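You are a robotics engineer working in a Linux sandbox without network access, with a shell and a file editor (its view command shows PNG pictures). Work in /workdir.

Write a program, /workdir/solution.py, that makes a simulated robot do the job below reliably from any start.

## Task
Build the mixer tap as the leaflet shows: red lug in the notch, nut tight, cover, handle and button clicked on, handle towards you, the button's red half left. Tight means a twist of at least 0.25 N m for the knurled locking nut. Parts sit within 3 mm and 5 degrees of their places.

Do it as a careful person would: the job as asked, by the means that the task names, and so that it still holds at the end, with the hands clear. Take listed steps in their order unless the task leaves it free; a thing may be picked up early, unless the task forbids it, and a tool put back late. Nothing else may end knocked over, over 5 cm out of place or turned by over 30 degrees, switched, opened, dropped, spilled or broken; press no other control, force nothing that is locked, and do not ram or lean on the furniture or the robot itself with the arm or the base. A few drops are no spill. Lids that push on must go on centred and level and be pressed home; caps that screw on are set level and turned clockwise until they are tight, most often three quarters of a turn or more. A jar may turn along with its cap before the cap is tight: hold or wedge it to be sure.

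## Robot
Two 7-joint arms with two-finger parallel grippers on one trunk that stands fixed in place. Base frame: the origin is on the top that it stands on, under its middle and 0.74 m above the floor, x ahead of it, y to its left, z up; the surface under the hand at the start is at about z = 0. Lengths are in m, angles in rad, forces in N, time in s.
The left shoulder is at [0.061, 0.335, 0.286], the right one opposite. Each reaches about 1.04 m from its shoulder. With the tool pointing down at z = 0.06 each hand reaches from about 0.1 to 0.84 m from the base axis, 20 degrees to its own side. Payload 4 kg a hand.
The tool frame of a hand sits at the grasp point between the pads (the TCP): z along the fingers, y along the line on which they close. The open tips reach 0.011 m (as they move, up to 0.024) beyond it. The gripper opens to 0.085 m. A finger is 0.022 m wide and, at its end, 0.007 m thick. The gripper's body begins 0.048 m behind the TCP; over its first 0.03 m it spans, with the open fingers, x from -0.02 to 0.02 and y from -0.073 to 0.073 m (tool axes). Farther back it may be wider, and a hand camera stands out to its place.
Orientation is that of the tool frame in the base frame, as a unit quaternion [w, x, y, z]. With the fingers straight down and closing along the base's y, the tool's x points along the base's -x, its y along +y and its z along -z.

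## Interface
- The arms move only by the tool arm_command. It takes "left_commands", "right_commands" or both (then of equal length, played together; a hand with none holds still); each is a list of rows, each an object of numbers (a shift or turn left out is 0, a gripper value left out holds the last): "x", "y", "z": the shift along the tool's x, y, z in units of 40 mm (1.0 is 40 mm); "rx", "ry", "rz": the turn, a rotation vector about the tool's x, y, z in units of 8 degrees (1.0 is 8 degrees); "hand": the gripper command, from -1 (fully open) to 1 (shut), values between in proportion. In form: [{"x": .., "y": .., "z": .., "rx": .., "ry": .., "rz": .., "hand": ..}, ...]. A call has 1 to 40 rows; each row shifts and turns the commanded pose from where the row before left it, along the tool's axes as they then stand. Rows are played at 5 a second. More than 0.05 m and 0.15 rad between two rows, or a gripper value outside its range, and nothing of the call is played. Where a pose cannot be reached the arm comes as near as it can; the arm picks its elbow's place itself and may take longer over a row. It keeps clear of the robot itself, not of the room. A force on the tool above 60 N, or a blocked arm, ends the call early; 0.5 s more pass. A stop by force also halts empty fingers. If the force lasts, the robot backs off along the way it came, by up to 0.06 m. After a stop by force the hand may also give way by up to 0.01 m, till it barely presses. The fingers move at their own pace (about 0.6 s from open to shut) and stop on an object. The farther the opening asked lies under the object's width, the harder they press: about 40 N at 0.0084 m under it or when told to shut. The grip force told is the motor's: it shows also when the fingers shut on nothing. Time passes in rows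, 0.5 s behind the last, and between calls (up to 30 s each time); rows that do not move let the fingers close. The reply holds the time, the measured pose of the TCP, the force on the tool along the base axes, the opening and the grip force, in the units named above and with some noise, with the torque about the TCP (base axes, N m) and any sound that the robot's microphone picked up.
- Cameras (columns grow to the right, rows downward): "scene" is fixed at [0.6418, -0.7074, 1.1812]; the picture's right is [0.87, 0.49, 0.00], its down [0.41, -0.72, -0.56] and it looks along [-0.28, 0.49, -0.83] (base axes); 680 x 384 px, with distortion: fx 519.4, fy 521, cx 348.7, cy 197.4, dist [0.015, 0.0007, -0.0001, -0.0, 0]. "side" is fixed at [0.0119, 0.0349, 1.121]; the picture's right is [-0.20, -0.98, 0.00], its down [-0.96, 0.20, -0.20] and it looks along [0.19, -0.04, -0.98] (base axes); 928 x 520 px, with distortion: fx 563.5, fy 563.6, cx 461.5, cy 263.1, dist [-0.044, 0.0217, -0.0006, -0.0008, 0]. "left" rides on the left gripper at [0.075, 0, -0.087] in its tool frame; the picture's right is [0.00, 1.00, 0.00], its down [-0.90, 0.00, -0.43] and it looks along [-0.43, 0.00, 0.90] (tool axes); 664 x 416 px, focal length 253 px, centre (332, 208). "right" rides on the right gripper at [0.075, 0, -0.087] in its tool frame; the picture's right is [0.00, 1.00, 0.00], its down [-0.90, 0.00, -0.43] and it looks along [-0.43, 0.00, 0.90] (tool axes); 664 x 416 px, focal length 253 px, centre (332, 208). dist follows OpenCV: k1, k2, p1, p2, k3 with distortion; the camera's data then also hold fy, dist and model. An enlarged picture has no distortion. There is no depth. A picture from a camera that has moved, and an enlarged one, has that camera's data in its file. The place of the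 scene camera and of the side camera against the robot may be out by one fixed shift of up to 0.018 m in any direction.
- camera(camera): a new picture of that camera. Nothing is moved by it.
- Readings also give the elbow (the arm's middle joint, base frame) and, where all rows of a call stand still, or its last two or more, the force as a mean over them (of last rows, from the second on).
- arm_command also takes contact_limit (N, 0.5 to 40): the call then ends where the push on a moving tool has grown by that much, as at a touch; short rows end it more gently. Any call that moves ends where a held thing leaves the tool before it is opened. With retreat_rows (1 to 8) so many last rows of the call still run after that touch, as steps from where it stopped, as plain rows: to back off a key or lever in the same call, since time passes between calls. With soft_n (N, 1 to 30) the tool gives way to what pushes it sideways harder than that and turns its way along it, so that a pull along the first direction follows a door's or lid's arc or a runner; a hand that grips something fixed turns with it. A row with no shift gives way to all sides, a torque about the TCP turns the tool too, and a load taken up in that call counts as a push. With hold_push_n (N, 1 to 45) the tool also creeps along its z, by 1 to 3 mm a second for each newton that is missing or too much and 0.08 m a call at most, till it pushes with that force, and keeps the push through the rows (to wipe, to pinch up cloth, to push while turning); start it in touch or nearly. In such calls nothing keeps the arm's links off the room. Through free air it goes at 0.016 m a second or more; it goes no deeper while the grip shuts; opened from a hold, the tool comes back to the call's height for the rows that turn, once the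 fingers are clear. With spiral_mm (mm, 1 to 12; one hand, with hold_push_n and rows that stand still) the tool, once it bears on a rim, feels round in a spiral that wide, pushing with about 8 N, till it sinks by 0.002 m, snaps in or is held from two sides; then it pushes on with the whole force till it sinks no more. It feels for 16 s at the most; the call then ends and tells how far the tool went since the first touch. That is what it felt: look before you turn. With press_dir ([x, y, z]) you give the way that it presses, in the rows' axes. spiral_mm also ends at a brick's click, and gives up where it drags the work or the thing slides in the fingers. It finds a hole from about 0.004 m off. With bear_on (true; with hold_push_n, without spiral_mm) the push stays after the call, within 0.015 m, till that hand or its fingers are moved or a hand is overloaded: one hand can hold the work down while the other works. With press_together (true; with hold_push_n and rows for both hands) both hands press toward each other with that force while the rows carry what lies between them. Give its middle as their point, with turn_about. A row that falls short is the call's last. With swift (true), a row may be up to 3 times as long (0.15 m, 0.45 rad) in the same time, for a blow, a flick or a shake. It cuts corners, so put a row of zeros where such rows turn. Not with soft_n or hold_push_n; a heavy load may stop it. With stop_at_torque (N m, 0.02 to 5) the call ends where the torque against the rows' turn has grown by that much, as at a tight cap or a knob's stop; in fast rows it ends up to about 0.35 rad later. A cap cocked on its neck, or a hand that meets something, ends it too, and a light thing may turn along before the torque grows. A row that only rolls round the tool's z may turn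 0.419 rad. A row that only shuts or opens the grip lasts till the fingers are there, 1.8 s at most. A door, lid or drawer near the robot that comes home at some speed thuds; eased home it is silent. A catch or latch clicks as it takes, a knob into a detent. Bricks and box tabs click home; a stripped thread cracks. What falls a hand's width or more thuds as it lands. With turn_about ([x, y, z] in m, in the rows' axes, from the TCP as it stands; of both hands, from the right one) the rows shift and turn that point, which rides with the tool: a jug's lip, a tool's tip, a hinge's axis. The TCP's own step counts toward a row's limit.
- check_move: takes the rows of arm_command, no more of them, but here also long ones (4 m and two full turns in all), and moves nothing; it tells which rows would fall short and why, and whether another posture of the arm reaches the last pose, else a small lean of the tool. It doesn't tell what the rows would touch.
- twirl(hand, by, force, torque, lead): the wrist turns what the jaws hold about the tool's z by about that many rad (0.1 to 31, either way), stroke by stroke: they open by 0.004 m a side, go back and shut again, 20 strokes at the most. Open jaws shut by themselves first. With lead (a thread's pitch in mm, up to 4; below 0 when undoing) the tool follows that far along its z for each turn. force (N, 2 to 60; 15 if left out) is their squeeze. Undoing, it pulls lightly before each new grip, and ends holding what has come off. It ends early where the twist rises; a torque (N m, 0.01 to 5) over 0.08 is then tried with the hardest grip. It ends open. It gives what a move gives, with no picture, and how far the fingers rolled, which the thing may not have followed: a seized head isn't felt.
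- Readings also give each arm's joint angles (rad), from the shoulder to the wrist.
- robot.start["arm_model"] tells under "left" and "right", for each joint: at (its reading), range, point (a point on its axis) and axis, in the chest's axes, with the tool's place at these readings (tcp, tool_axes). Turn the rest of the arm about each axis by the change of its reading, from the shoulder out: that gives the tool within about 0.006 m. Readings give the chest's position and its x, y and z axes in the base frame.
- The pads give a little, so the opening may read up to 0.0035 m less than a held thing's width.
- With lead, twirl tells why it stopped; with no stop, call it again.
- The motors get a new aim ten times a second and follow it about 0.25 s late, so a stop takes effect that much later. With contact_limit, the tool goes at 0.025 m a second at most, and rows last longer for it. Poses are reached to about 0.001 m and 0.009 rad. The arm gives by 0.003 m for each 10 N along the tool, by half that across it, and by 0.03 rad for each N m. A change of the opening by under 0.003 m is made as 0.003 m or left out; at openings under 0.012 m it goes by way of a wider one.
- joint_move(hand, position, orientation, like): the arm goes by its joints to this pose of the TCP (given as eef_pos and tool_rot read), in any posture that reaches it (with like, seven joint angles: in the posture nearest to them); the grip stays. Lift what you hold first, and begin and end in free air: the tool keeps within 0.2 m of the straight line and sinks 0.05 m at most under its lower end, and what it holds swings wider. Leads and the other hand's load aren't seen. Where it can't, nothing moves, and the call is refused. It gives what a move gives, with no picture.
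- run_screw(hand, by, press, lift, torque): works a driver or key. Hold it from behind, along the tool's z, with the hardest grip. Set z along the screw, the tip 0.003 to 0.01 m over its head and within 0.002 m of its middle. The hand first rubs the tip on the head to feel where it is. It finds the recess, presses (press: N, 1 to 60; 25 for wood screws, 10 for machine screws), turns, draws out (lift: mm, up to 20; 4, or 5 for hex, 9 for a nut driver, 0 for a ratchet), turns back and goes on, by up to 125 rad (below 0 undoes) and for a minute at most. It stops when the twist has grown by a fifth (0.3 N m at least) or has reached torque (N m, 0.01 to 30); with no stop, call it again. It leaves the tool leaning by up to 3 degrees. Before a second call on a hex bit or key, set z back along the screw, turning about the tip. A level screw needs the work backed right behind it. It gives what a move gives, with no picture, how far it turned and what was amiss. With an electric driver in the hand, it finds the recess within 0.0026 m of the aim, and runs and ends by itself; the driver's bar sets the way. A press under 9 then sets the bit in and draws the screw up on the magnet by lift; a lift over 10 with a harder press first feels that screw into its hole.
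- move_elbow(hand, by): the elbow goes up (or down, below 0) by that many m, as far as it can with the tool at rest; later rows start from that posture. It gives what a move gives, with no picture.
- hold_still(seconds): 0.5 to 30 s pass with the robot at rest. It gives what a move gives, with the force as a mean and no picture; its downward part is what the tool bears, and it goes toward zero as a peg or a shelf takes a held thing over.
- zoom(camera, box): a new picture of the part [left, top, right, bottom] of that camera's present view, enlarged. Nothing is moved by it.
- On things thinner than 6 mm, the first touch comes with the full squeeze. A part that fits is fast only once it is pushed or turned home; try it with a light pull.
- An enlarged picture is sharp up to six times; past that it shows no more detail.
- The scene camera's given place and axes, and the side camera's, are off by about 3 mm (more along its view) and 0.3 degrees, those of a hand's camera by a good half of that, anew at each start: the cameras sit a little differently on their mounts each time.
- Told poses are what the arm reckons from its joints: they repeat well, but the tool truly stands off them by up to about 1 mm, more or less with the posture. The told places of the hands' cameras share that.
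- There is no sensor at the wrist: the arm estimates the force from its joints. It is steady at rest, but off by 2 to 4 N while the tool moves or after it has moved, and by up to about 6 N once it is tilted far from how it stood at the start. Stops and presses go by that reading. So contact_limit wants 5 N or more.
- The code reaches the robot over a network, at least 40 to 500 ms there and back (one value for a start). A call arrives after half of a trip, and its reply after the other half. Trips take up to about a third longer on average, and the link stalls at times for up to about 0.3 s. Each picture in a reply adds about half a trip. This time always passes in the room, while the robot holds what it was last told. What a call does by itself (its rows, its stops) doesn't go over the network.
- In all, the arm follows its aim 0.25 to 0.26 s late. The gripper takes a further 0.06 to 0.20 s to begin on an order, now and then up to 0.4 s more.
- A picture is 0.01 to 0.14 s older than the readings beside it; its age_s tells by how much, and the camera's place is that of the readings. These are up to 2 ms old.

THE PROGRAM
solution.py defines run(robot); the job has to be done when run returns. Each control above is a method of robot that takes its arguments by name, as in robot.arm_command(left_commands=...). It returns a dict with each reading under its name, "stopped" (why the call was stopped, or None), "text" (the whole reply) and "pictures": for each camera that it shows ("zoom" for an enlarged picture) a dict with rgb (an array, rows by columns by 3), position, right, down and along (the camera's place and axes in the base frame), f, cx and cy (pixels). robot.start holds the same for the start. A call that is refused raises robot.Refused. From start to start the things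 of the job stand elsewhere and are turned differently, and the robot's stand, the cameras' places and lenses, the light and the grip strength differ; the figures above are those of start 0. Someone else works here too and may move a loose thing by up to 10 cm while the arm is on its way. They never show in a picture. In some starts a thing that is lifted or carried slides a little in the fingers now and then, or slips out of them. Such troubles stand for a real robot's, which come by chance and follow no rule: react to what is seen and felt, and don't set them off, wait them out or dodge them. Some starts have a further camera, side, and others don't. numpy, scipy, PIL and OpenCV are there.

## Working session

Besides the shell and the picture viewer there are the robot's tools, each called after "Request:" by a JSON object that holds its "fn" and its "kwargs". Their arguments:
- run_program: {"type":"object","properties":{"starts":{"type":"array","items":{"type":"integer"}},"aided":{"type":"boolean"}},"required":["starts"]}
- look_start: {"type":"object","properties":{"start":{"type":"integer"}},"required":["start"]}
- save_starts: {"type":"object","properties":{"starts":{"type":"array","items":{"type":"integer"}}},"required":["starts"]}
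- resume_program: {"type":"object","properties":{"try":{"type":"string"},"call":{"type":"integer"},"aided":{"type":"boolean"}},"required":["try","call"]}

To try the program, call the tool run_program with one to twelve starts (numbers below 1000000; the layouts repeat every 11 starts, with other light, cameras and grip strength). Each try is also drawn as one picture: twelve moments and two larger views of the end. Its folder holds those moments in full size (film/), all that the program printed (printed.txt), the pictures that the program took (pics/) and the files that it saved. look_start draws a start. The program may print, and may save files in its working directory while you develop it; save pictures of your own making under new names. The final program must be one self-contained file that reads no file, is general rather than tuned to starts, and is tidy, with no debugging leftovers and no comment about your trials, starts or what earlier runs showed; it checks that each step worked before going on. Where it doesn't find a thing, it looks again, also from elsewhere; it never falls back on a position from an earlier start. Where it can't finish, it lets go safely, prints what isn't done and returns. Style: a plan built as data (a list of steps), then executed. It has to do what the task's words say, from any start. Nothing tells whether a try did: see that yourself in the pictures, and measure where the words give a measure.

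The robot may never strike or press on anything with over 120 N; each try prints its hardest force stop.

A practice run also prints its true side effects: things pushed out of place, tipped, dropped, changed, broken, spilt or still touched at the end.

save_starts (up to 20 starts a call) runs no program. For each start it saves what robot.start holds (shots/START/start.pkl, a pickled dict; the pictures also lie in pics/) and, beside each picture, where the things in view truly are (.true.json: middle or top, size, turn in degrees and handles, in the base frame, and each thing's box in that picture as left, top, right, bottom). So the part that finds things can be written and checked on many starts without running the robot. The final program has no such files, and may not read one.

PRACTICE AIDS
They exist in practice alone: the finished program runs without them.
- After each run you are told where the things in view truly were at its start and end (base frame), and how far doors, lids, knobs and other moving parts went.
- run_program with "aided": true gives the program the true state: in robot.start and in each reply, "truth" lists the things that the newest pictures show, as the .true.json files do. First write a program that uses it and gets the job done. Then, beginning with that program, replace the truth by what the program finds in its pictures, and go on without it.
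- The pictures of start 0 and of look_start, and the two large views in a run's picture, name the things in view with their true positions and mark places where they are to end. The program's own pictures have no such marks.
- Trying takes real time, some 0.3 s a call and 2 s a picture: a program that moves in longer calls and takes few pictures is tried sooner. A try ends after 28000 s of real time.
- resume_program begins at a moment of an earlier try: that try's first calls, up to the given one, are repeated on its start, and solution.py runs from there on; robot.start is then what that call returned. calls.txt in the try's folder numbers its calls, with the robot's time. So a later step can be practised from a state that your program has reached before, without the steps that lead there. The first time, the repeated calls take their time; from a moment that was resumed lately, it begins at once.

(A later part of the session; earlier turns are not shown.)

```bash
cd /workdir && mkdir -p my && cat > /tmp/a.py <<'E'
import pickle, numpy as np, cv2
for name,rng in (('a',range(0,4)),('b',range(4,8)),('c',range(8,12))):
    rows=[]
    for i in rng:
        s=pickle.load(open(f'shots/{i}/start.pkl','rb'))
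        ims=[]
        for c in ('scene','side','right'):
            im=s['pictures'][c]['rgb']
            ims.append(cv2.resize(im,(640,380),interpolation=cv2.INTER_AREA))
        r=np.hstack(ims).copy(); cv2.putText(r,str(i),(5,25),0,1,(255,255,0),2); rows.append(r)
    cv2.imwrite(f'my/ov_{name}.png',np.vstack(rows)[...,::-1])
E
python3 /tmp/a.py
```

```text
(no output)
```

View /workdir/my/ov_a.png

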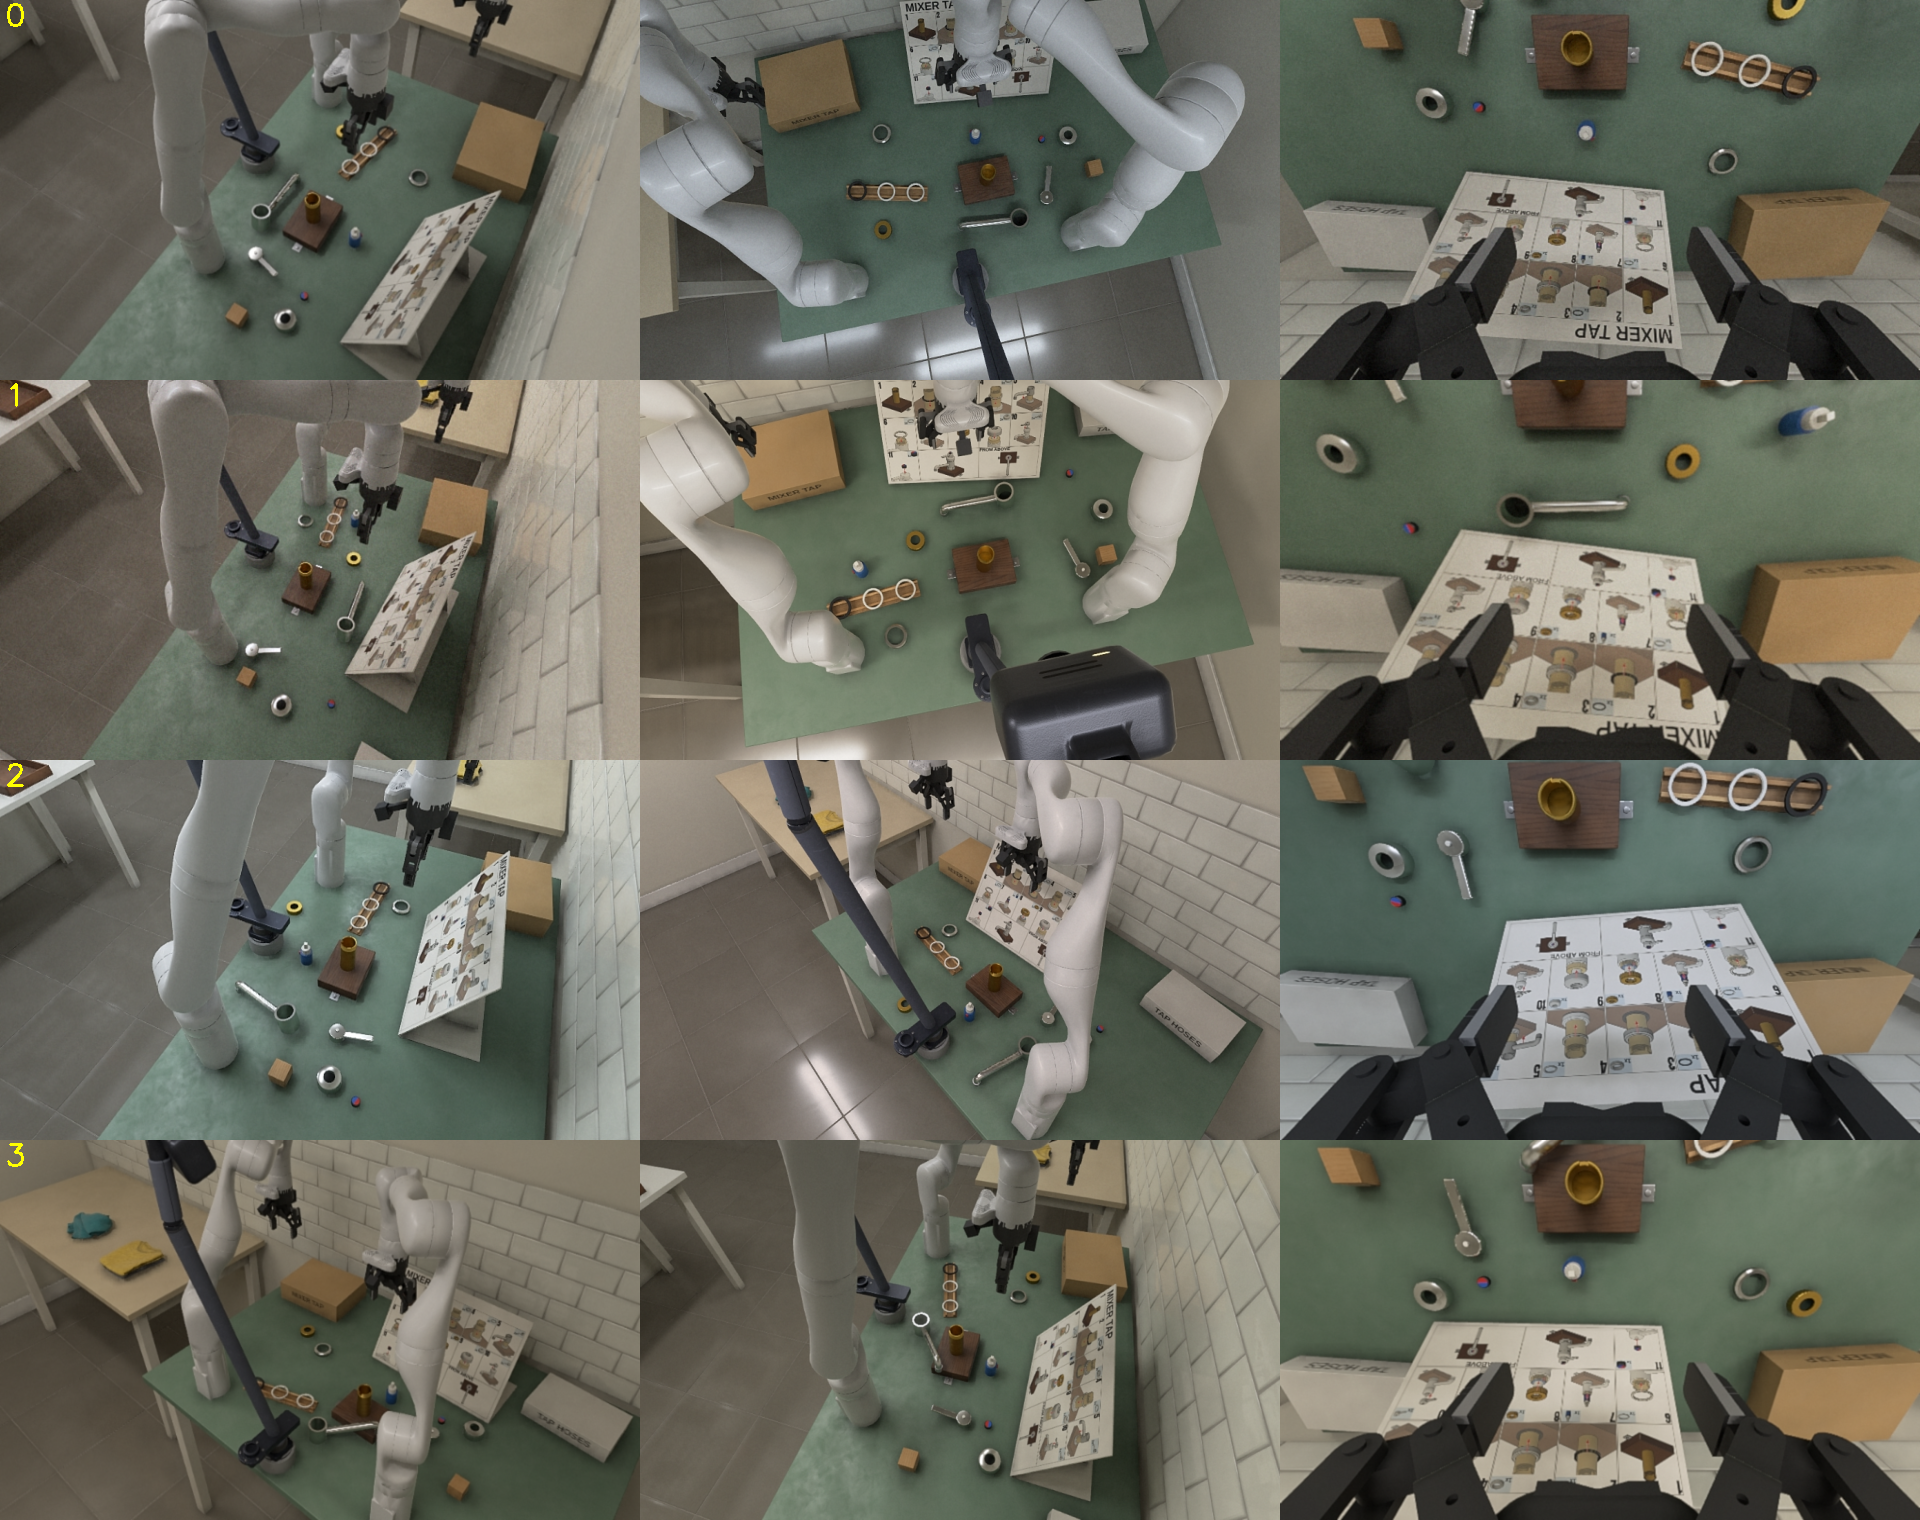

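View /workdir/my/ov_b.png

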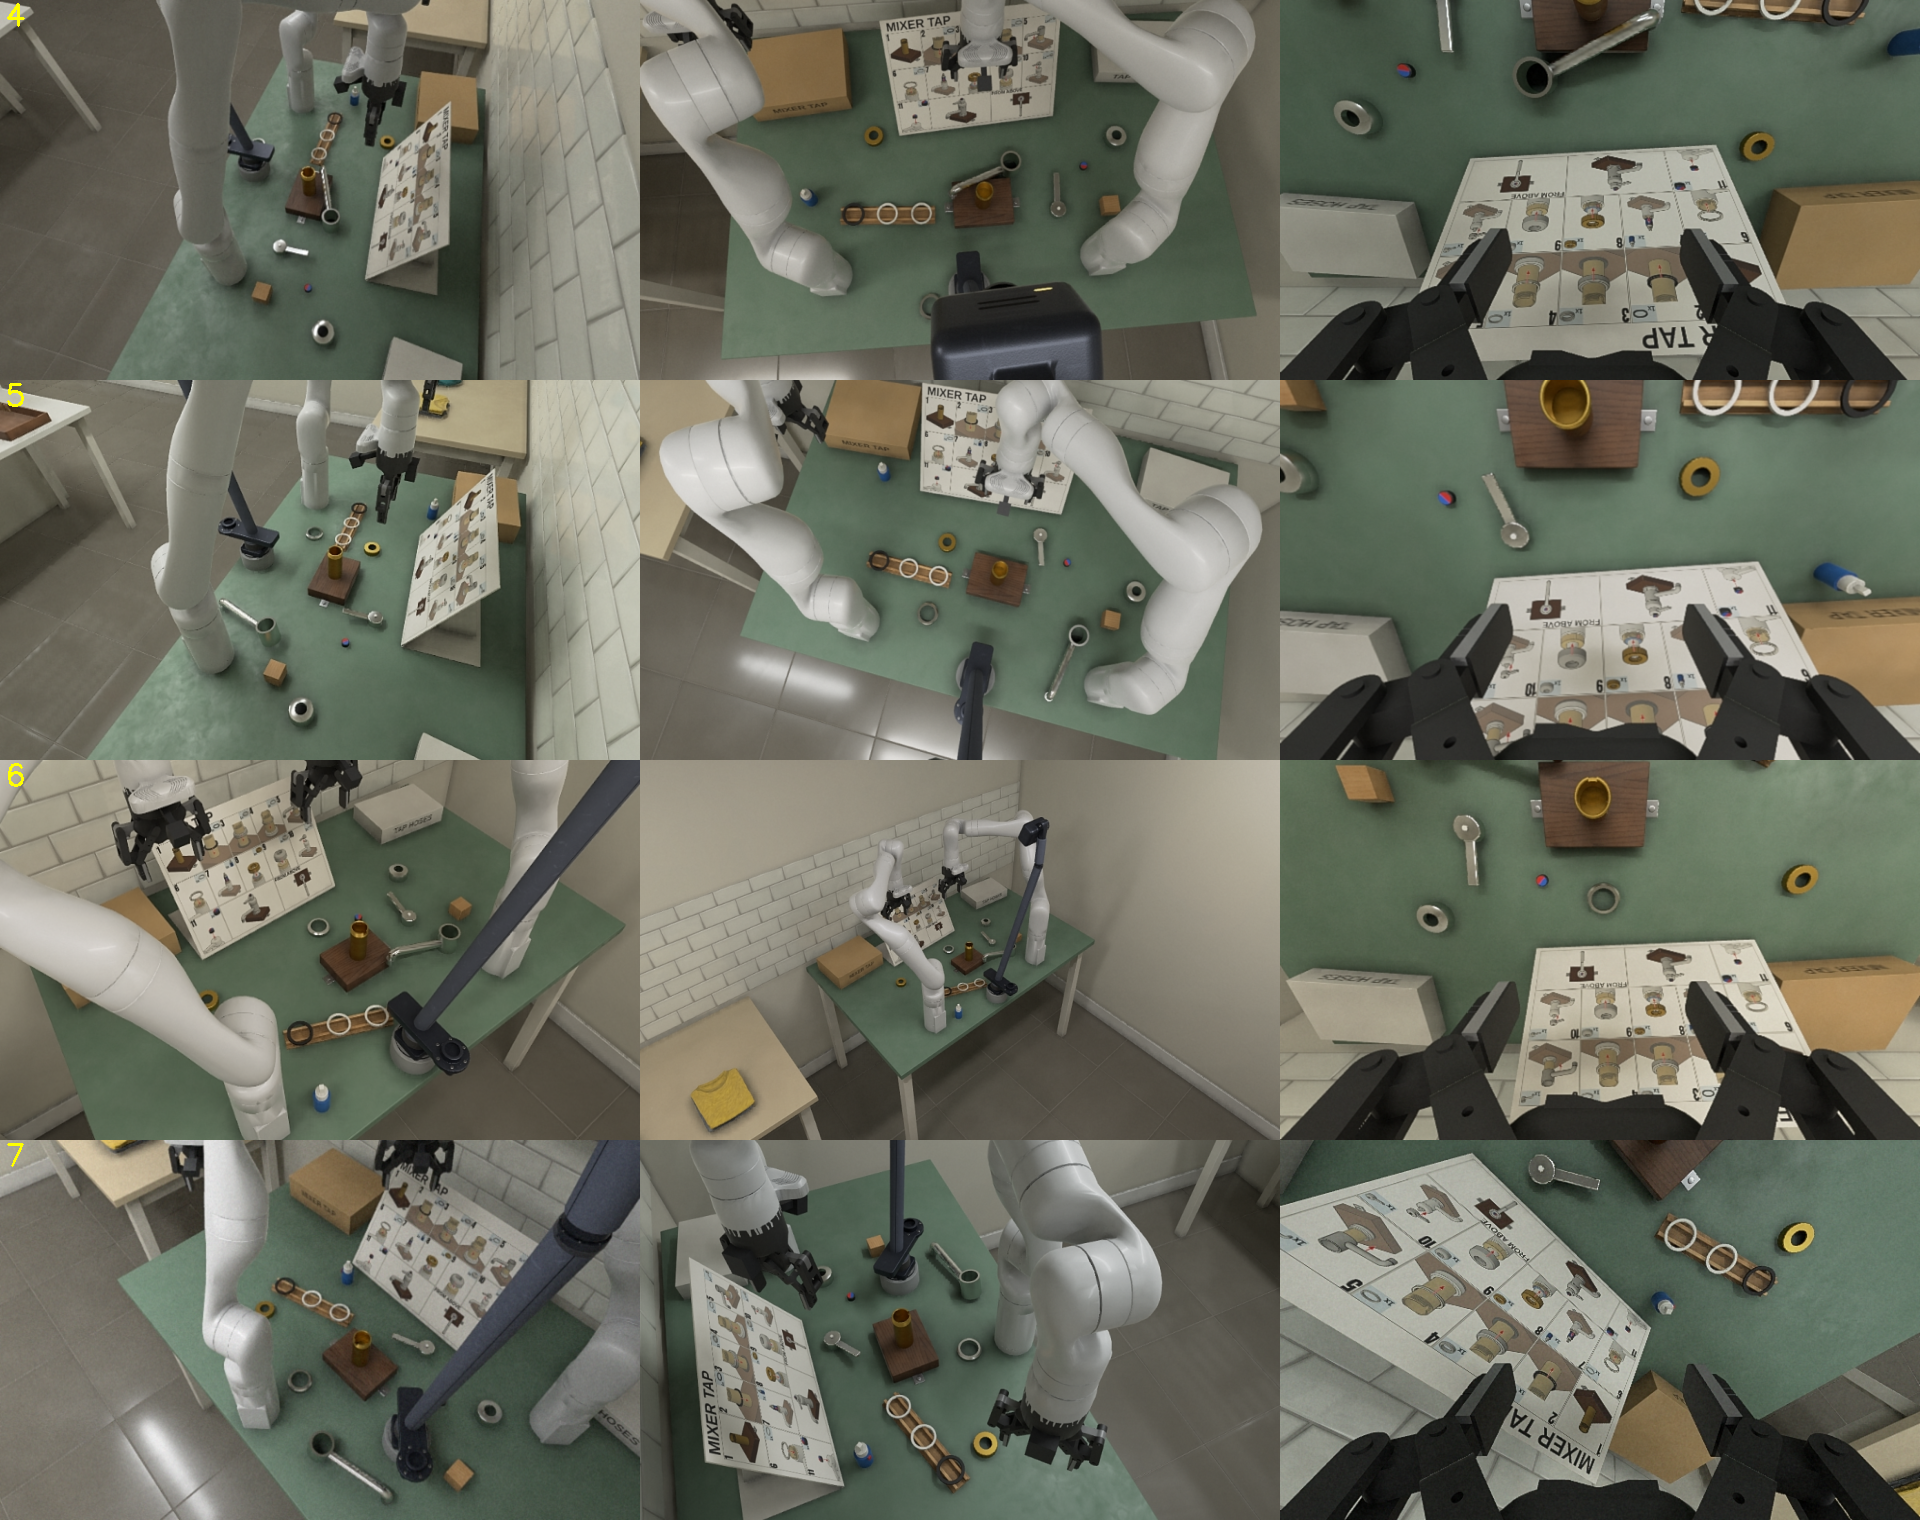

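View /workdir/my/ov_c.png

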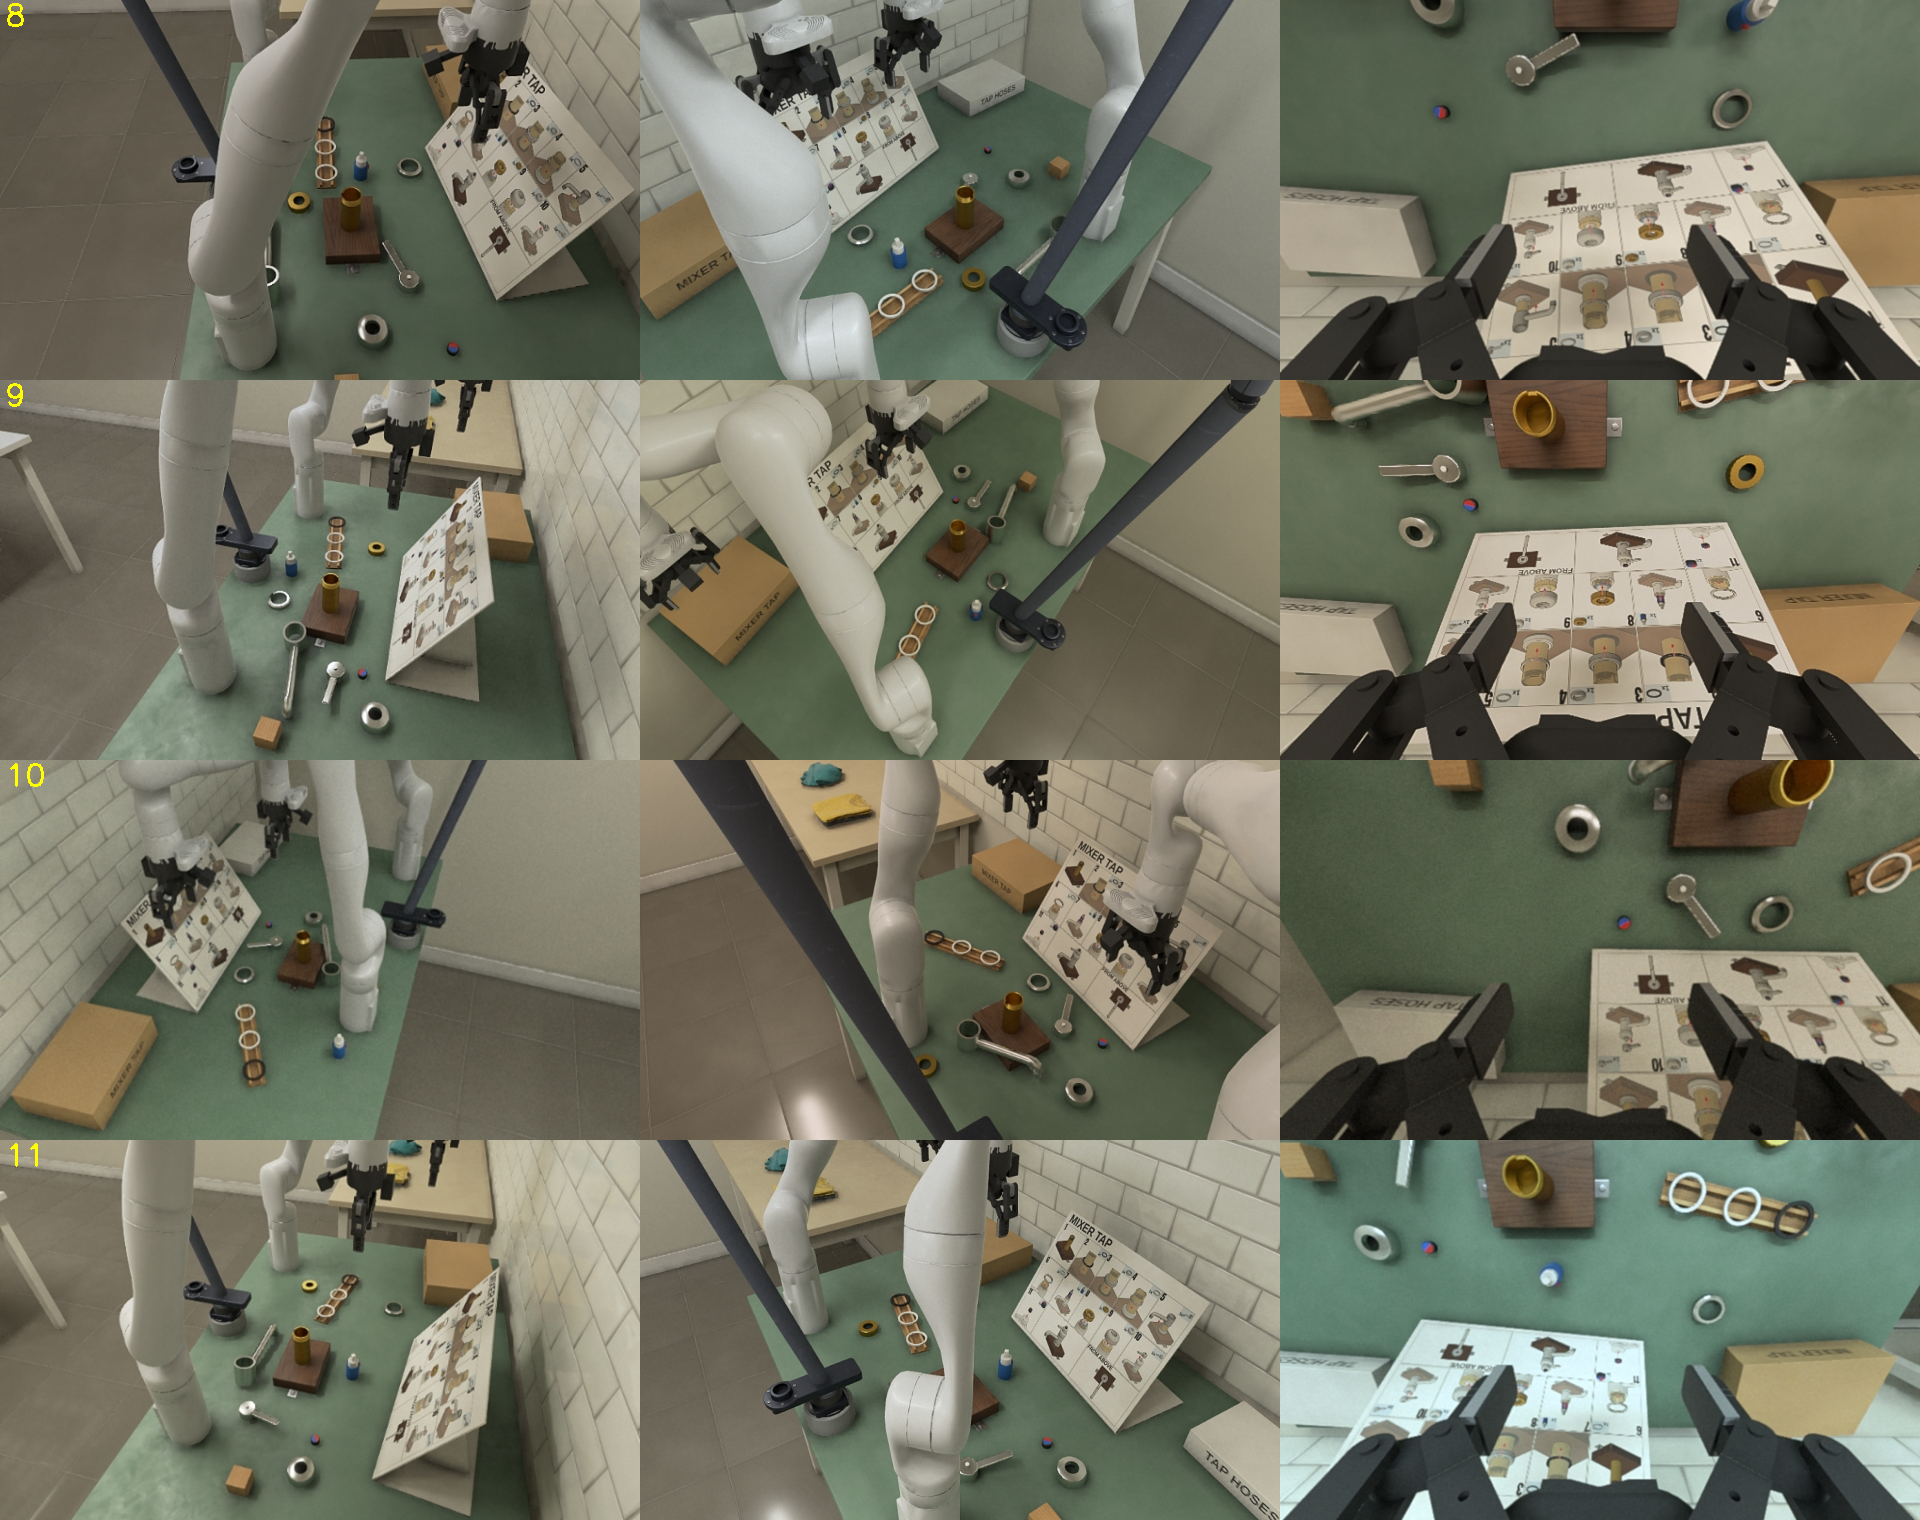

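```bash
cd /workdir && cat > solution.py <<'E'
import numpy as np, cv2, pickle, json
def run(robot):
    print(robot.start.keys())
    print(json.dumps(robot.start.get('truth')))
    r=robot.camera(camera='side')
    print(r.keys()); print(r['text'])
    def z(cam,box,name):
        r=robot.zoom(camera=cam,box=box)
        p=r['pictures']['zoom']
        print(name,{k:(v.shape if k=='rgb' else v) for k,v in p.items()}, r['time_s'])
        cv2.imwrite(name+'.png',p['rgb'][...,::-1])
    z('side',[520,90,860,400],'leaf_all')
    z('side',[570,100,720,210],'leaf_1')
    z('side',[670,150,840,290],'leaf_2')
    z('side',[530,180,700,320],'leaf_3')
    z('side',[630,250,800,400],'leaf_4')
E
```

```text
(no output)
```

Request:
{"fn": "run_program", "kwargs": {"starts": [11], "aided": true}}

```text
start 11: the program crashed; ended at 1 s after 2 calls; force stops 0; side effects: none; picture: runs/002_start11/film.png
truly, at the start (base frame, m): base gasket middle [0.3, 0.277, 0.016], turned -103.0 degrees; plinth ring middle [0.454, 0.182, 0.007], turned -124.0 degrees; slide ring middle [0.281, 0.193, 0.016], turned -103.0 degrees; swivel spout middle [0.135, -0.094, 0.025], turned 175.0 degrees; slide ring middle [0.262, 0.109, 0.016], turned -103.0 degrees; valve cartridge middle [0.385, -0.094, 0.036], turned 128.0 degrees; knurled locking nut middle [0.179, 0.221, 0.008], turned -7.0 degrees; dome cover middle [0.334, -0.371, 0.012], turned 140.0 degrees; tap handle middle [0.205, -0.274, 0.017], turned 72.0 degrees; hot and cold button middle [0.342, -0.294, 0.006], turned -140.0 degrees; tap carton middle [0.63, 0.37, 0.035], turned -86.0 degrees; mixer tap leaflet middle [0.596, -0.152, 0.133], turned -97.0 degrees; ring rest middle [0.281, 0.193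, 0.007], turned -103.0 degrees
truly, at the end (base frame, m): base gasket middle [0.3, 0.277, 0.016], turned -103.0 degrees; plinth ring middle [0.454, 0.182, 0.007], turned -124.0 degrees; slide ring middle [0.281, 0.193, 0.016], turned -103.0 degrees; swivel spout middle [0.135, -0.094, 0.025], turned 175.0 degrees; slide ring middle [0.262, 0.109, 0.016], turned -103.0 degrees; valve cartridge middle [0.385, -0.094, 0.036], turned 128.0 degrees; knurled locking nut middle [0.179, 0.221, 0.008], turned -7.0 degrees; dome cover middle [0.334, -0.371, 0.012], turned 140.0 degrees; tap handle middle [0.205, -0.274, 0.017], turned 72.0 degrees; hot and cold button middle [0.342, -0.294, 0.006], turned -140.0 degrees; tap carton middle [0.63, 0.37, 0.035], turned -86.0 degrees; mixer tap leaflet middle [0.596, -0.152, 0.133], turned -97.0 degrees; ring rest middle [0.281, 0.193, 0.007], turned -103.0 degrees
tre": [0.3, 0.277, 0.016], "size": [0.054, 0.054, 0.004], "yaw": -103.0, "tilt": 0, "foot_top_z": [0.014, 0.018]}, {"name": "plinth ring", "centre": [0.454, 0.182, 0.007], "size": [0.056, 0.056, 0.013], "yaw": -124.0, "tilt": 0, "foot_top_z": [0.0, 0.013]}, {"name": "slide ring", "centre": [0.281, 0.193, 0.016], "size": [0.05, 0.05, 0.004], "yaw": -103.0, "tilt": 0, "foot_top_z": [0.014, 0.019]}, {"name": "swivel spout", "centre": [0.135, -0.094, 0.025], "size": [0.05, 0.205, 0.074], "yaw": 175.0, "tilt": 12, "foot_top_z": [-0.033, 0.084]}, {"name": "slide ring", "centre": [0.262, 0.109, 0.016], "size": [0.05, 0.05, 0.004], "yaw": -103.0, "tilt": 0, "foot_top_z": [0.014, 0.019]}, {"name": "valve cartridge", "centre": [0.385, -0.094, 0.036], "size": [0.033, 0.036, 0.072], "yaw": 128.0, "tilt": 0, "foot_top_z": [0.0, 0.072]}, {"name": "knurled locking nut", "centre":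 [0.179, 0.221, 0.008], "size": [0.048, 0.048, 0.015], "yaw": -7.0, "tilt": 0, "foot_top_z": [0.0, 0.015]}, {"name": "dome cover", "centre": [0.334, -0.371, 0.012], "size": [0.055, 0.055, 0.024], "yaw": 140.0, "tilt": 0, "foot_top_z": [0.0, 0.025]}, {"name": "tap handle", "centre": [0.205, -0.274, 0.017], "size": [0.04, 0.109, 0.034], "yaw": 72.0, "tilt": 0, "foot_top_z": [0.0, 0.034]}, {"name": "hot and cold button", "centre": [0.342, -0.294, 0.006], "size": [0.02, 0.02, 0.011], "yaw": -140.0, "tilt": 0, "foot_top_z": [0.0, 0.011]}, {"name": "tap carton", "centre": [0.63, 0.37, 0.035], "size": [0.26, 0.2, 0.07], "yaw": -86.0, "tilt": 0, "foot_top_z": [0.0, 0.07]}, {"name": "mixer tap leaflet", "centre": [0.596, -0.152, 0.133], "size": [0.42, 0.193, 0.265], "yaw": -97.0, "tilt": 0, "foot_top_z": [0.0, 0.265]}, {"name": "ring rest", "centre": [0.281, 0.193, 0.007], "size": [0.24, 0.044, 0.014], "yaw": -103.0, "tilt": 0, "foot_top_z": [0.0, 0.014]}]
dict_keys(['stopped', 'text', 'taken', 'truth', 'pictures'])
taken
Traceback (most recent call last):
  File "solution.py", line 12, in run
    z('side',[520,90,860,400],'leaf_all')
    ~^^^^^^^^^^^^^^^^^^^^^^^^^^^^^^^^^^^^
  File "solution.py", line 10, in z
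    print(name,{k:(v.shape if k=='rgb' else v) for k,v in p.items()}, r['time_s'])
                                                                      ~^^^^^^^^^^
KeyError: 'time_s'
```

```bash
cd /workdir && sed -i "s/, r\['time_s'\])/)/" solution.py && ls -R runs
```

```text
runs:
002_start11

runs/002_start11:
calls.txt
film
film.png
pics
printed.txt
solution.py

runs/002_start11/film:
00_0s.png
01_0s.png
02_0s.png
03_0s.png
04_0s.png
05_0s.png
06_1s.png
07_1s.png
08_1s.png
09_1s.png
10_1s.png
11_1s.png

runs/002_start11/pics:
000_left.json
000_left.png
000_right.json
000_right.png
000_scene.json
000_scene.png
000_side.json
000_side.png
001_side.json
001_side.png
002_zoom.json
002_zoom.png
```

Request:
{"fn": "run_program", "kwargs": {"starts": [11]}}

```text
start 11: the program ran to its end; ended at 2 s after 6 calls; force stops 0; side effects: none; picture: runs/003_start11/film.png
truly, at the start (base frame, m): base gasket middle [0.3, 0.277, 0.016], turned -103.0 degrees; plinth ring middle [0.454, 0.182, 0.007], turned -124.0 degrees; slide ring middle [0.281, 0.193, 0.016], turned -103.0 degrees; swivel spout middle [0.135, -0.094, 0.025], turned 175.0 degrees; slide ring middle [0.262, 0.109, 0.016], turned -103.0 degrees; valve cartridge middle [0.385, -0.094, 0.036], turned 128.0 degrees; knurled locking nut middle [0.179, 0.221, 0.008], turned -7.0 degrees; dome cover middle [0.334, -0.371, 0.012], turned 140.0 degrees; tap handle middle [0.205, -0.274, 0.017], turned 72.0 degrees; hot and cold button middle [0.342, -0.294, 0.006], turned -140.0 degrees; tap carton middle [0.63, 0.37, 0.035], turned -86.0 degrees; mixer tap leaflet middle [0.596, -0.152, 0.133], turned -97.0 degrees; ring rest middle [0.281, 0.193, 0.007], turned -103.0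 degrees
truly, at the end (base frame, m): base gasket middle [0.3, 0.277, 0.016], turned -103.0 degrees; plinth ring middle [0.454, 0.182, 0.007], turned -124.0 degrees; slide ring middle [0.281, 0.193, 0.016], turned -103.0 degrees; swivel spout middle [0.135, -0.094, 0.025], turned 175.0 degrees; slide ring middle [0.262, 0.109, 0.016], turned -103.0 degrees; valve cartridge middle [0.385, -0.094, 0.036], turned 128.0 degrees; knurled locking nut middle [0.179, 0.221, 0.008], turned -7.0 degrees; dome cover middle [0.334, -0.371, 0.012], turned 140.0 degrees; tap handle middle [0.205, -0.274, 0.017], turned 72.0 degrees; hot and cold button middle [0.342, -0.294, 0.006], turned -140.0 degrees; tap carton middle [0.63, 0.37, 0.035], turned -86.0 degrees; mixer tap leaflet middle [0.596, -0.152, 0.133], turned -97.0 degrees; ring rest middle [0.281, 0.193, 0.007], turned -103.0 degrees
dict_keys(['stopped', 'text', 'time_s', 'left_eef_pos', 'left_tool_rot', 'left_force', 'left_wrist_torque', 'left_gripper_width', 'left_finger_force', 'left_joint angles', 'left_elbow', 'right_eef_pos', 'right_tool_rot', 'right_force', 'right_wrist_torque', 'right_gripper_width', 'right_finger_force', 'right_joint angles', 'right_elbow', 'chest position', 'chest axes', 'pictures', 'arm_model'])
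null
dict_keys(['stopped', 'text', 'taken', 'pictures'])
taken
leaf_all {'position': array([-0.1311, -0.7021,  0.7202]), 'right': array([ 0.8489, -0.5285,  0.    ]), 'down': array([-0.3257, -0.5231, -0.7876]), 'along': array([ 0.4163,  0.6686, -0.6162]), 'f': 1101.3, 'cx': 131.4, 'cy': 289.1, 'age_s': 0.09, 'rgb': (518, 928, 3)}
leaf_1 {'position': array([-0.1311, -0.7021,  0.7202]), 'right': array([ 0.8489, -0.5285,  0.    ]), 'down': array([-0.3257, -0.5231, -0.7876]), 'along': array([ 0.4163,  0.6686, -0.6162]), 'f': 3116.5, 'cx': -397.5, 'cy': 766.2, 'age_s': 0.077, 'rgb': (518, 928, 3)}
leaf_2 {'position': array([-0.1311, -0.7021,  0.7202]), 'right': array([ 0.8489, -0.5285,  0.    ]), 'down': array([-0.3257, -0.5231, -0.7876]), 'along': array([ 0.4163,  0.6686, -0.6162]), 'f': 2444.1, 'cx': -620.7, 'cy': 418.3, 'age_s': 0.111, 'rgb': (518, 928, 3)}
leaf_3 {'position': array([-0.1311, -0.7021,  0.7202]), 'right': array([ 0.8489, -0.5285,  0.    ]), 'down': array([-0.3257, -0.5231, -0.7876]), 'along': array([ 0.4163,  0.6686, -0.6162]), 'f': 2461.4, 'cx': -104.3, 'cy': 307.4, 'age_s': 0.088, 'rgb': (518, 928, 3)}
leaf_4 {'position': array([-0.1311, -0.7021,  0.7202]), 'right': array([ 0.8489, -0.5285,  0.    ]), 'down': array([-0.3257, -0.5231, -0.7876]), 'along': array([ 0.4163,  0.6686, -0.6162]), 'f': 2281.8, 'cx': -409.7, 'cy': 44.9, 'age_s': 0.112, 'rgb': (518, 928, 3)}
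```

```bash
cd /workdir && ls runs/003_start11 runs/003_start11/pics; cat runs/003_start11/calls.txt; cd runs/003_start11; python3 -c "
import cv2,numpy as np
a=[cv2.imread(f'leaf_{i}.png') for i in (1,2,3,4)]
cv2.imwrite('/workdir/my/leaf.png',np.vstack([np.hstack(a[:2]),np.hstack(a[2:])]))"
```

```text
runs/003_start11:
calls.txt
film
film.png
leaf_1.png
leaf_2.png
leaf_3.png
leaf_4.png
leaf_all.png
pics
printed.txt
solution.py

runs/003_start11/pics:
000_left.json
000_left.png
000_right.json
000_right.png
000_scene.json
000_scene.png
000_side.json
000_side.png
001_side.json
001_side.png
002_zoom.json
002_zoom.png
003_zoom.json
003_zoom.png
004_zoom.json
004_zoom.png
005_zoom.json
005_zoom.png
006_zoom.json
006_zoom.png
1 0.2 s camera
2 0.5 s zoom
3 0.8 s zoom
4 1.1 s zoom
5 1.4 s zoom
6 1.7 s zoom
```

View /workdir/my/leaf.png

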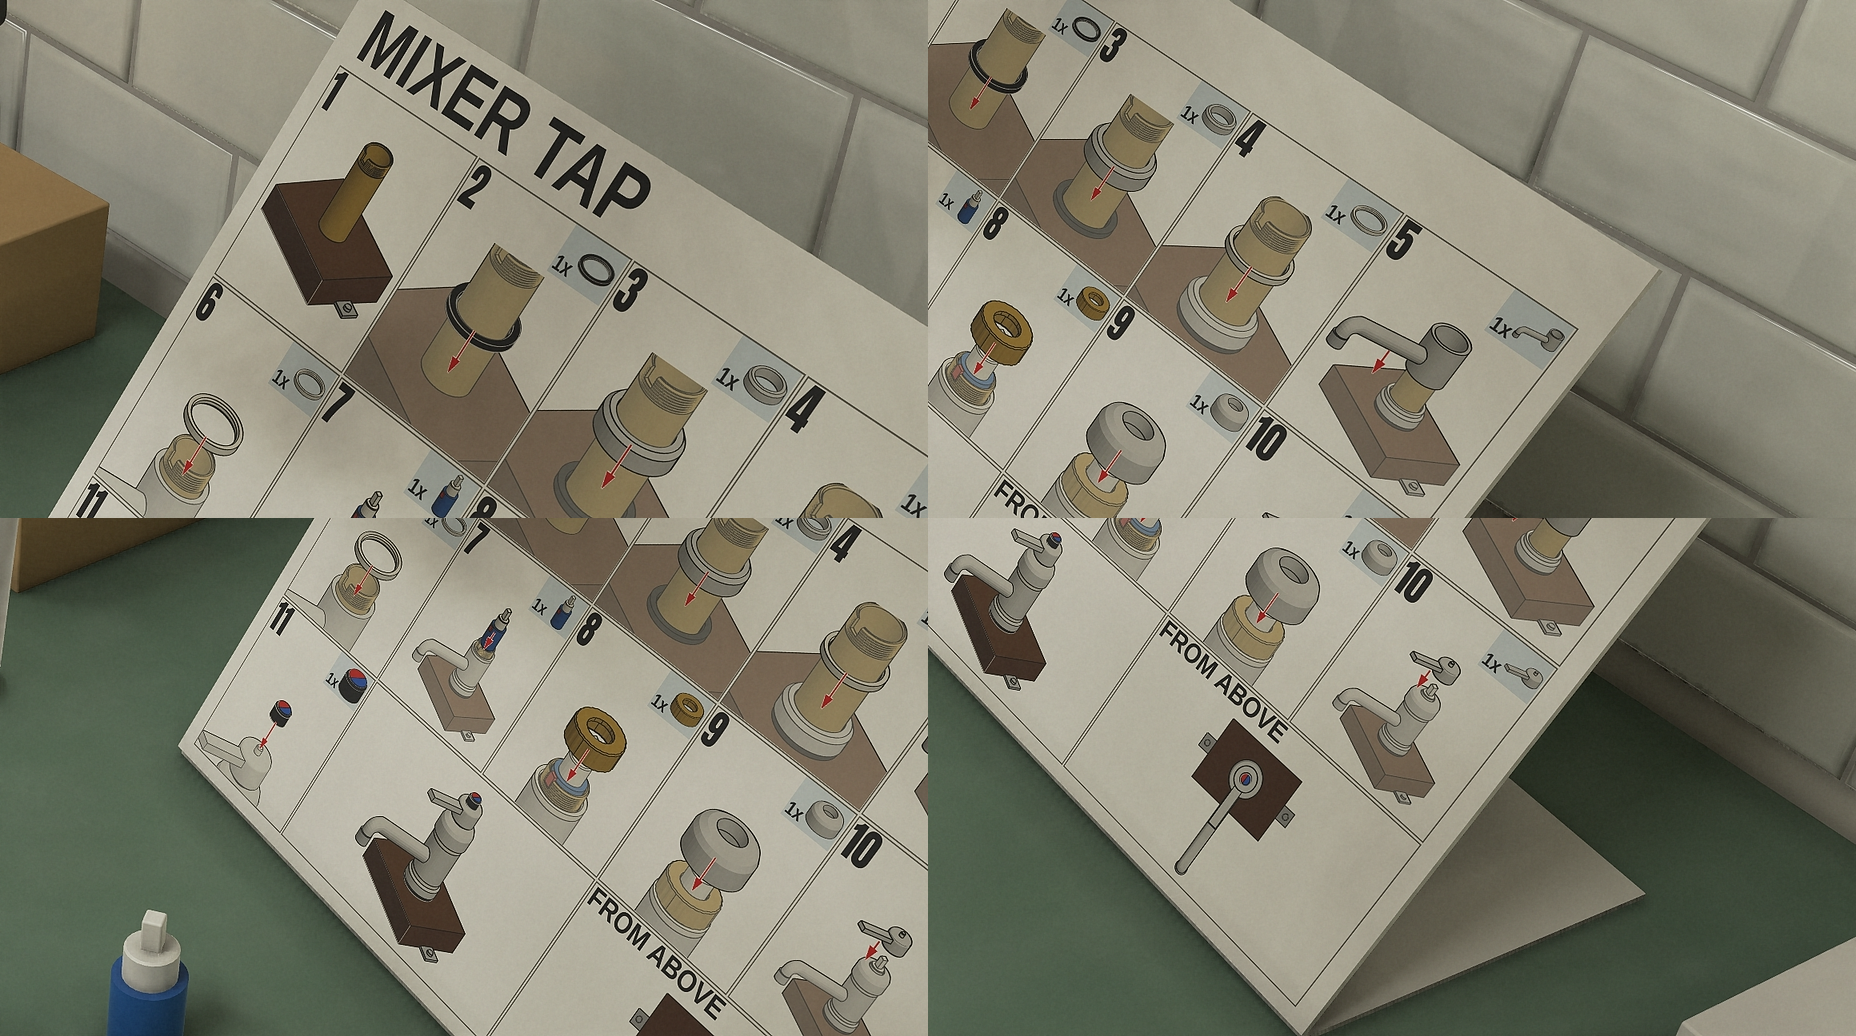

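```bash
mkdir -p /workdir/dev && cd /workdir && cat > dev/explore1.py <<'E'
import numpy as np, cv2, pickle, json, time
from scipy.spatial.transform import Rotation as Rot
def quat2R(q): return Rot.from_quat([q[1],q[2],q[3],q[0]]).as_matrix()
def down(yaw,pitch=0):
    return Rot.from_euler('z',yaw).as_matrix()@np.diag([-1.,1,-1])@Rot.from_euler('y',pitch).as_matrix()
class Arm:
    def __init__(s,robot,name):
        s.r=robot;s.n=name;s.last=robot.start
    @property
    def p(s): return np.array(s.last[s.n+'_eef_pos'])
    @property
    def R(s): return quat2R(s.last[s.n+'_tool_rot'])
    def rows(s,p0,R0,p1,R1,step=0.04,astep=0.14):
        rv=Rot.from_matrix(R0.T@R1).as_rotvec()
        n=max(1,int(np.ceil(max(np.linalg.norm(p1-p0)/step,np.linalg.norm(rv)/astep))))
        out=[];R=R0
        for i in range(n):
            d=R.T@(p1-p0)/n/0.04; r=np.degrees(rv/n)/8
            out.append(dict(x=d[0],y=d[1],z=d[2],rx=r[0],ry=r[1],rz=r[2]))
            R=R@Rot.from_rotvec(rv/n).as_matrix()
        return out
    def go(s,p,R,**kw):
        rows=s.rows(s.p,s.R,np.array(p,float),R)
        t=time.time()
        s.last=s.r.arm_command(**{s.n+'_commands':rows},**kw)
        print('go',np.round(p,4),'->',s.p,len(rows),s.last['stopped'],s.last['time_s'],list(s.last['pictures']),round(time.time()-t,2),np.degrees(Rot.from_matrix(s.R.T@R).magnitude()).round(2))
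        return s.last
def project(pic,P):
    d=np.array(P)-pic['position']
    return np.array([pic['cx']+pic['f']*d@pic['right']/(d@pic['along']),pic['cy']+pic['f']*d@pic['down']/(d@pic['along'])])
def run(robot):
    R=Arm(robot,'right');L=Arm(robot,'left')
    def look(A,P,name,yaw=0,pitch=0,dist=0.17,half=0.05):
        Rm=down(yaw,pitch)
        al=Rm@np.array([-0.25,0,0.968]); cam=np.array(P)-al*dist
        A.go(cam-Rm@np.array([0.075,0,-0.087]),Rm)
        pic=A.last['pictures'].get(A.n) or robot.camera(camera=A.n)['pictures'][A.n]
        u=project(pic,P);h=253*half/dist
        t=time.time()
        r=robot.zoom(camera=A.n,box=[int(u[0]-h*1.6),int(u[1]-h),int(u[0]+h*1.6),int(u[1]+h)])
        z=r['pictures']['zoom'];print('zoom',time.time()-t,z['f'],z['rgb'].shape)
        cv2.imwrite(name+'.png',z['rgb'][...,::-1])
    look(R,[0.25,-0.08,0.1],'body0',dist=0.2,half=0.06)
    print(R.last['text'])
    look(R,[0.25,-0.08,0.08],'body1',yaw=0,pitch=-0.5,dist=0.22,half=0.07)
    look(R,[0.385,-0.094,0.04],'cart',yaw=0,pitch=0,dist=0.22,half=0.04)
    look(R,[0.334,-0.371,0.012],'dome',dist=0.17,half=0.035)
    look(R,[0.342,-0.294,0.006],'button',dist=0.16,half=0.02)
    look(R,[0.205,-0.274,0.017],'handle',dist=0.18,half=0.065)
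    look(L,[0.3,0.277,0.016],'gasket',dist=0.17,half=0.035)
    look(L,[0.281,0.193,0.016],'slide',dist=0.17,half=0.035)
    look(L,[0.179,0.221,0.008],'nut',dist=0.17,half=0.035)
    look(L,[0.454,0.182,0.007],'plinth',dist=0.17,half=0.035)
E
cp dev/explore1.py solution.py
```

```text
(no output)
```

Request:
{"fn": "run_program", "kwargs": {"starts": [0]}}

```text
start 0: the program ran to its end; ended at 28 s after 30 calls; force stops 0; side effects: none; picture: runs/004_start0/film.png
truly, at the start (base frame, m): base gasket middle [0.3, 0.277, 0.016], turned -103.0 degrees; plinth ring middle [0.454, 0.182, 0.007], turned -124.0 degrees; slide ring middle [0.281, 0.193, 0.016], turned -103.0 degrees; swivel spout middle [0.135, -0.094, 0.025], turned 175.0 degrees; slide ring middle [0.262, 0.109, 0.016], turned -103.0 degrees; valve cartridge middle [0.385, -0.094, 0.036], turned 128.0 degrees; knurled locking nut middle [0.179, 0.221, 0.008], turned -7.0 degrees; dome cover middle [0.334, -0.371, 0.012], turned 140.0 degrees; tap handle middle [0.205, -0.274, 0.017], turned 72.0 degrees; hot and cold button middle [0.342, -0.294, 0.006], turned -140.0 degrees; tap carton middle [0.63, 0.37, 0.035], turned -86.0 degrees; mixer tap leaflet middle [0.596, -0.152, 0.133], turned -97.0 degrees; ring rest middle [0.281, 0.193, 0.007], turned -103.0 degrees
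truly, at the end (base frame, m): base gasket middle [0.3, 0.277, 0.016], turned -103.0 degrees; plinth ring middle [0.454, 0.182, 0.007], turned -124.0 degrees; slide ring middle [0.281, 0.193, 0.016], turned -103.0 degrees; swivel spout middle [0.135, -0.094, 0.025], turned 175.0 degrees; slide ring middle [0.262, 0.109, 0.016], turned -103.0 degrees; valve cartridge middle [0.385, -0.094, 0.036], turned 128.0 degrees; knurled locking nut middle [0.179, 0.221, 0.008], turned -7.0 degrees; dome cover middle [0.334, -0.371, 0.012], turned 140.0 degrees; tap handle middle [0.205, -0.274, 0.017], turned 72.0 degrees; hot and cold button middle [0.342, -0.294, 0.006], turned -140.0 degrees; prop block middle [0.225, -0.423, 0.017], turned -90.0 degrees; ring rest middle [0.281, 0.193, 0.007], turned -103.0 degrees; tap carton middle [0.63, 0.37, 0.035], turned -86.0 degrees; mixer tap leaflet middle [0.596, -0.152, 0.133], turned -97.0 degrees
go [ 0.275  -0.08    0.2066] -> [ 0.275  -0.0803  0.2068] 6 None 2.0 [] 0.53 0.11
zoom 0.43256592750549316 690.5 (416, 664, 3)
time_s: 2.0
left_eef_pos: [0.4685, 0.4557, 0.293]
left_tool_rot: [0.0, 0.0, 1.0, 0.0]
left_force: [0.0, 0.1, 0.1]
left_wrist_torque: [-0.01, 0.0, 0.0]
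left_gripper_width: 0.0853
left_finger_force: 0.1
left_joint angles: [0.131, 0.325, 0.599, 1.56, -0.187, 1.314, -2.651]
left_elbow: [0.1971, 0.3179, 0.683]
right_eef_pos: [0.275, -0.0803, 0.2068]
right_tool_rot: [0.0, 0.001, 1.0, 0.0]
right_force: [0.4, -0.7, -1.4]
right_wrist_torque: [0.05, 0.14, 0.02]
right_gripper_width: 0.0853
right_finger_force: 0.0
right_joint angles: [0.74, 0.183, -0.134, 2.014, 0.03, 0.948, 2.25]
right_elbow: [0.1199, -0.283, 0.6998]
right joints allow a turn about the tool's z of: [6.283, -0.873]
chest position: [0.0, -0.0003, 0.2857]
chest axes: [[1.0, 0.0, 0.0], [0.0, 1.0, 0.0], [0.0, 0.0, 1.0]]
go [ 0.2072 -0.08    0.2001] -> [ 0.2075 -0.0798  0.2004] 4 None 4.7 [] 0.51 0.12
zoom 0.402665376663208 652.8 (416, 664, 3)
go [ 0.405 -0.094  0.166] -> [ 0.4048 -0.0942  0.1657] 6 None 7.7 [] 0.75 0.34
zoom 0.46195483207702637 1133.7 (416, 664, 3)
go [ 0.3665 -0.371   0.0896] -> [ 0.3669 -0.3696  0.0895] 8 None 11.4 [] 0.72 0.26
zoom 0.4840106964111328 1004.7 (416, 664, 3)
go [ 0.377  -0.294   0.0739] -> [ 0.3771 -0.2943  0.0743] 2 None 14.1 [] 0.45 0.34
zoom 0.41319823265075684 1661.2 (416, 664, 3)
go [ 0.235  -0.274   0.1042] -> [ 0.2566 -0.2779  0.0991] 4 None 16.5 [] 0.5 0.4
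zoom 0.4778728485107422 572.6 (416, 664, 3)
go [0.3325 0.277  0.0936] -> [0.3325 0.2772 0.0935] 8 None 19.5 [] 0.58 0.23
zoom 0.3668365478515625 1004.7 (416, 664, 3)
go [0.3135 0.193  0.0936] -> [0.3136 0.1928 0.0941] 3 None 21.7 [] 0.41 0.11
zoom 0.42452263832092285 1010.7 (416, 664, 3)
go [0.2115 0.221  0.0856] -> [0.2496 0.2103 0.0888] 3 None 24.1 [] 0.45 0.16
zoom 0.6248996257781982 1004.7 (416, 664, 3)
go [0.4865 0.182  0.0846] -> [0.4866 0.1827 0.0843] 6 None 26.9 [] 0.59 0.11
zoom 0.4273841381072998 1001.1 (416, 664, 3)
```

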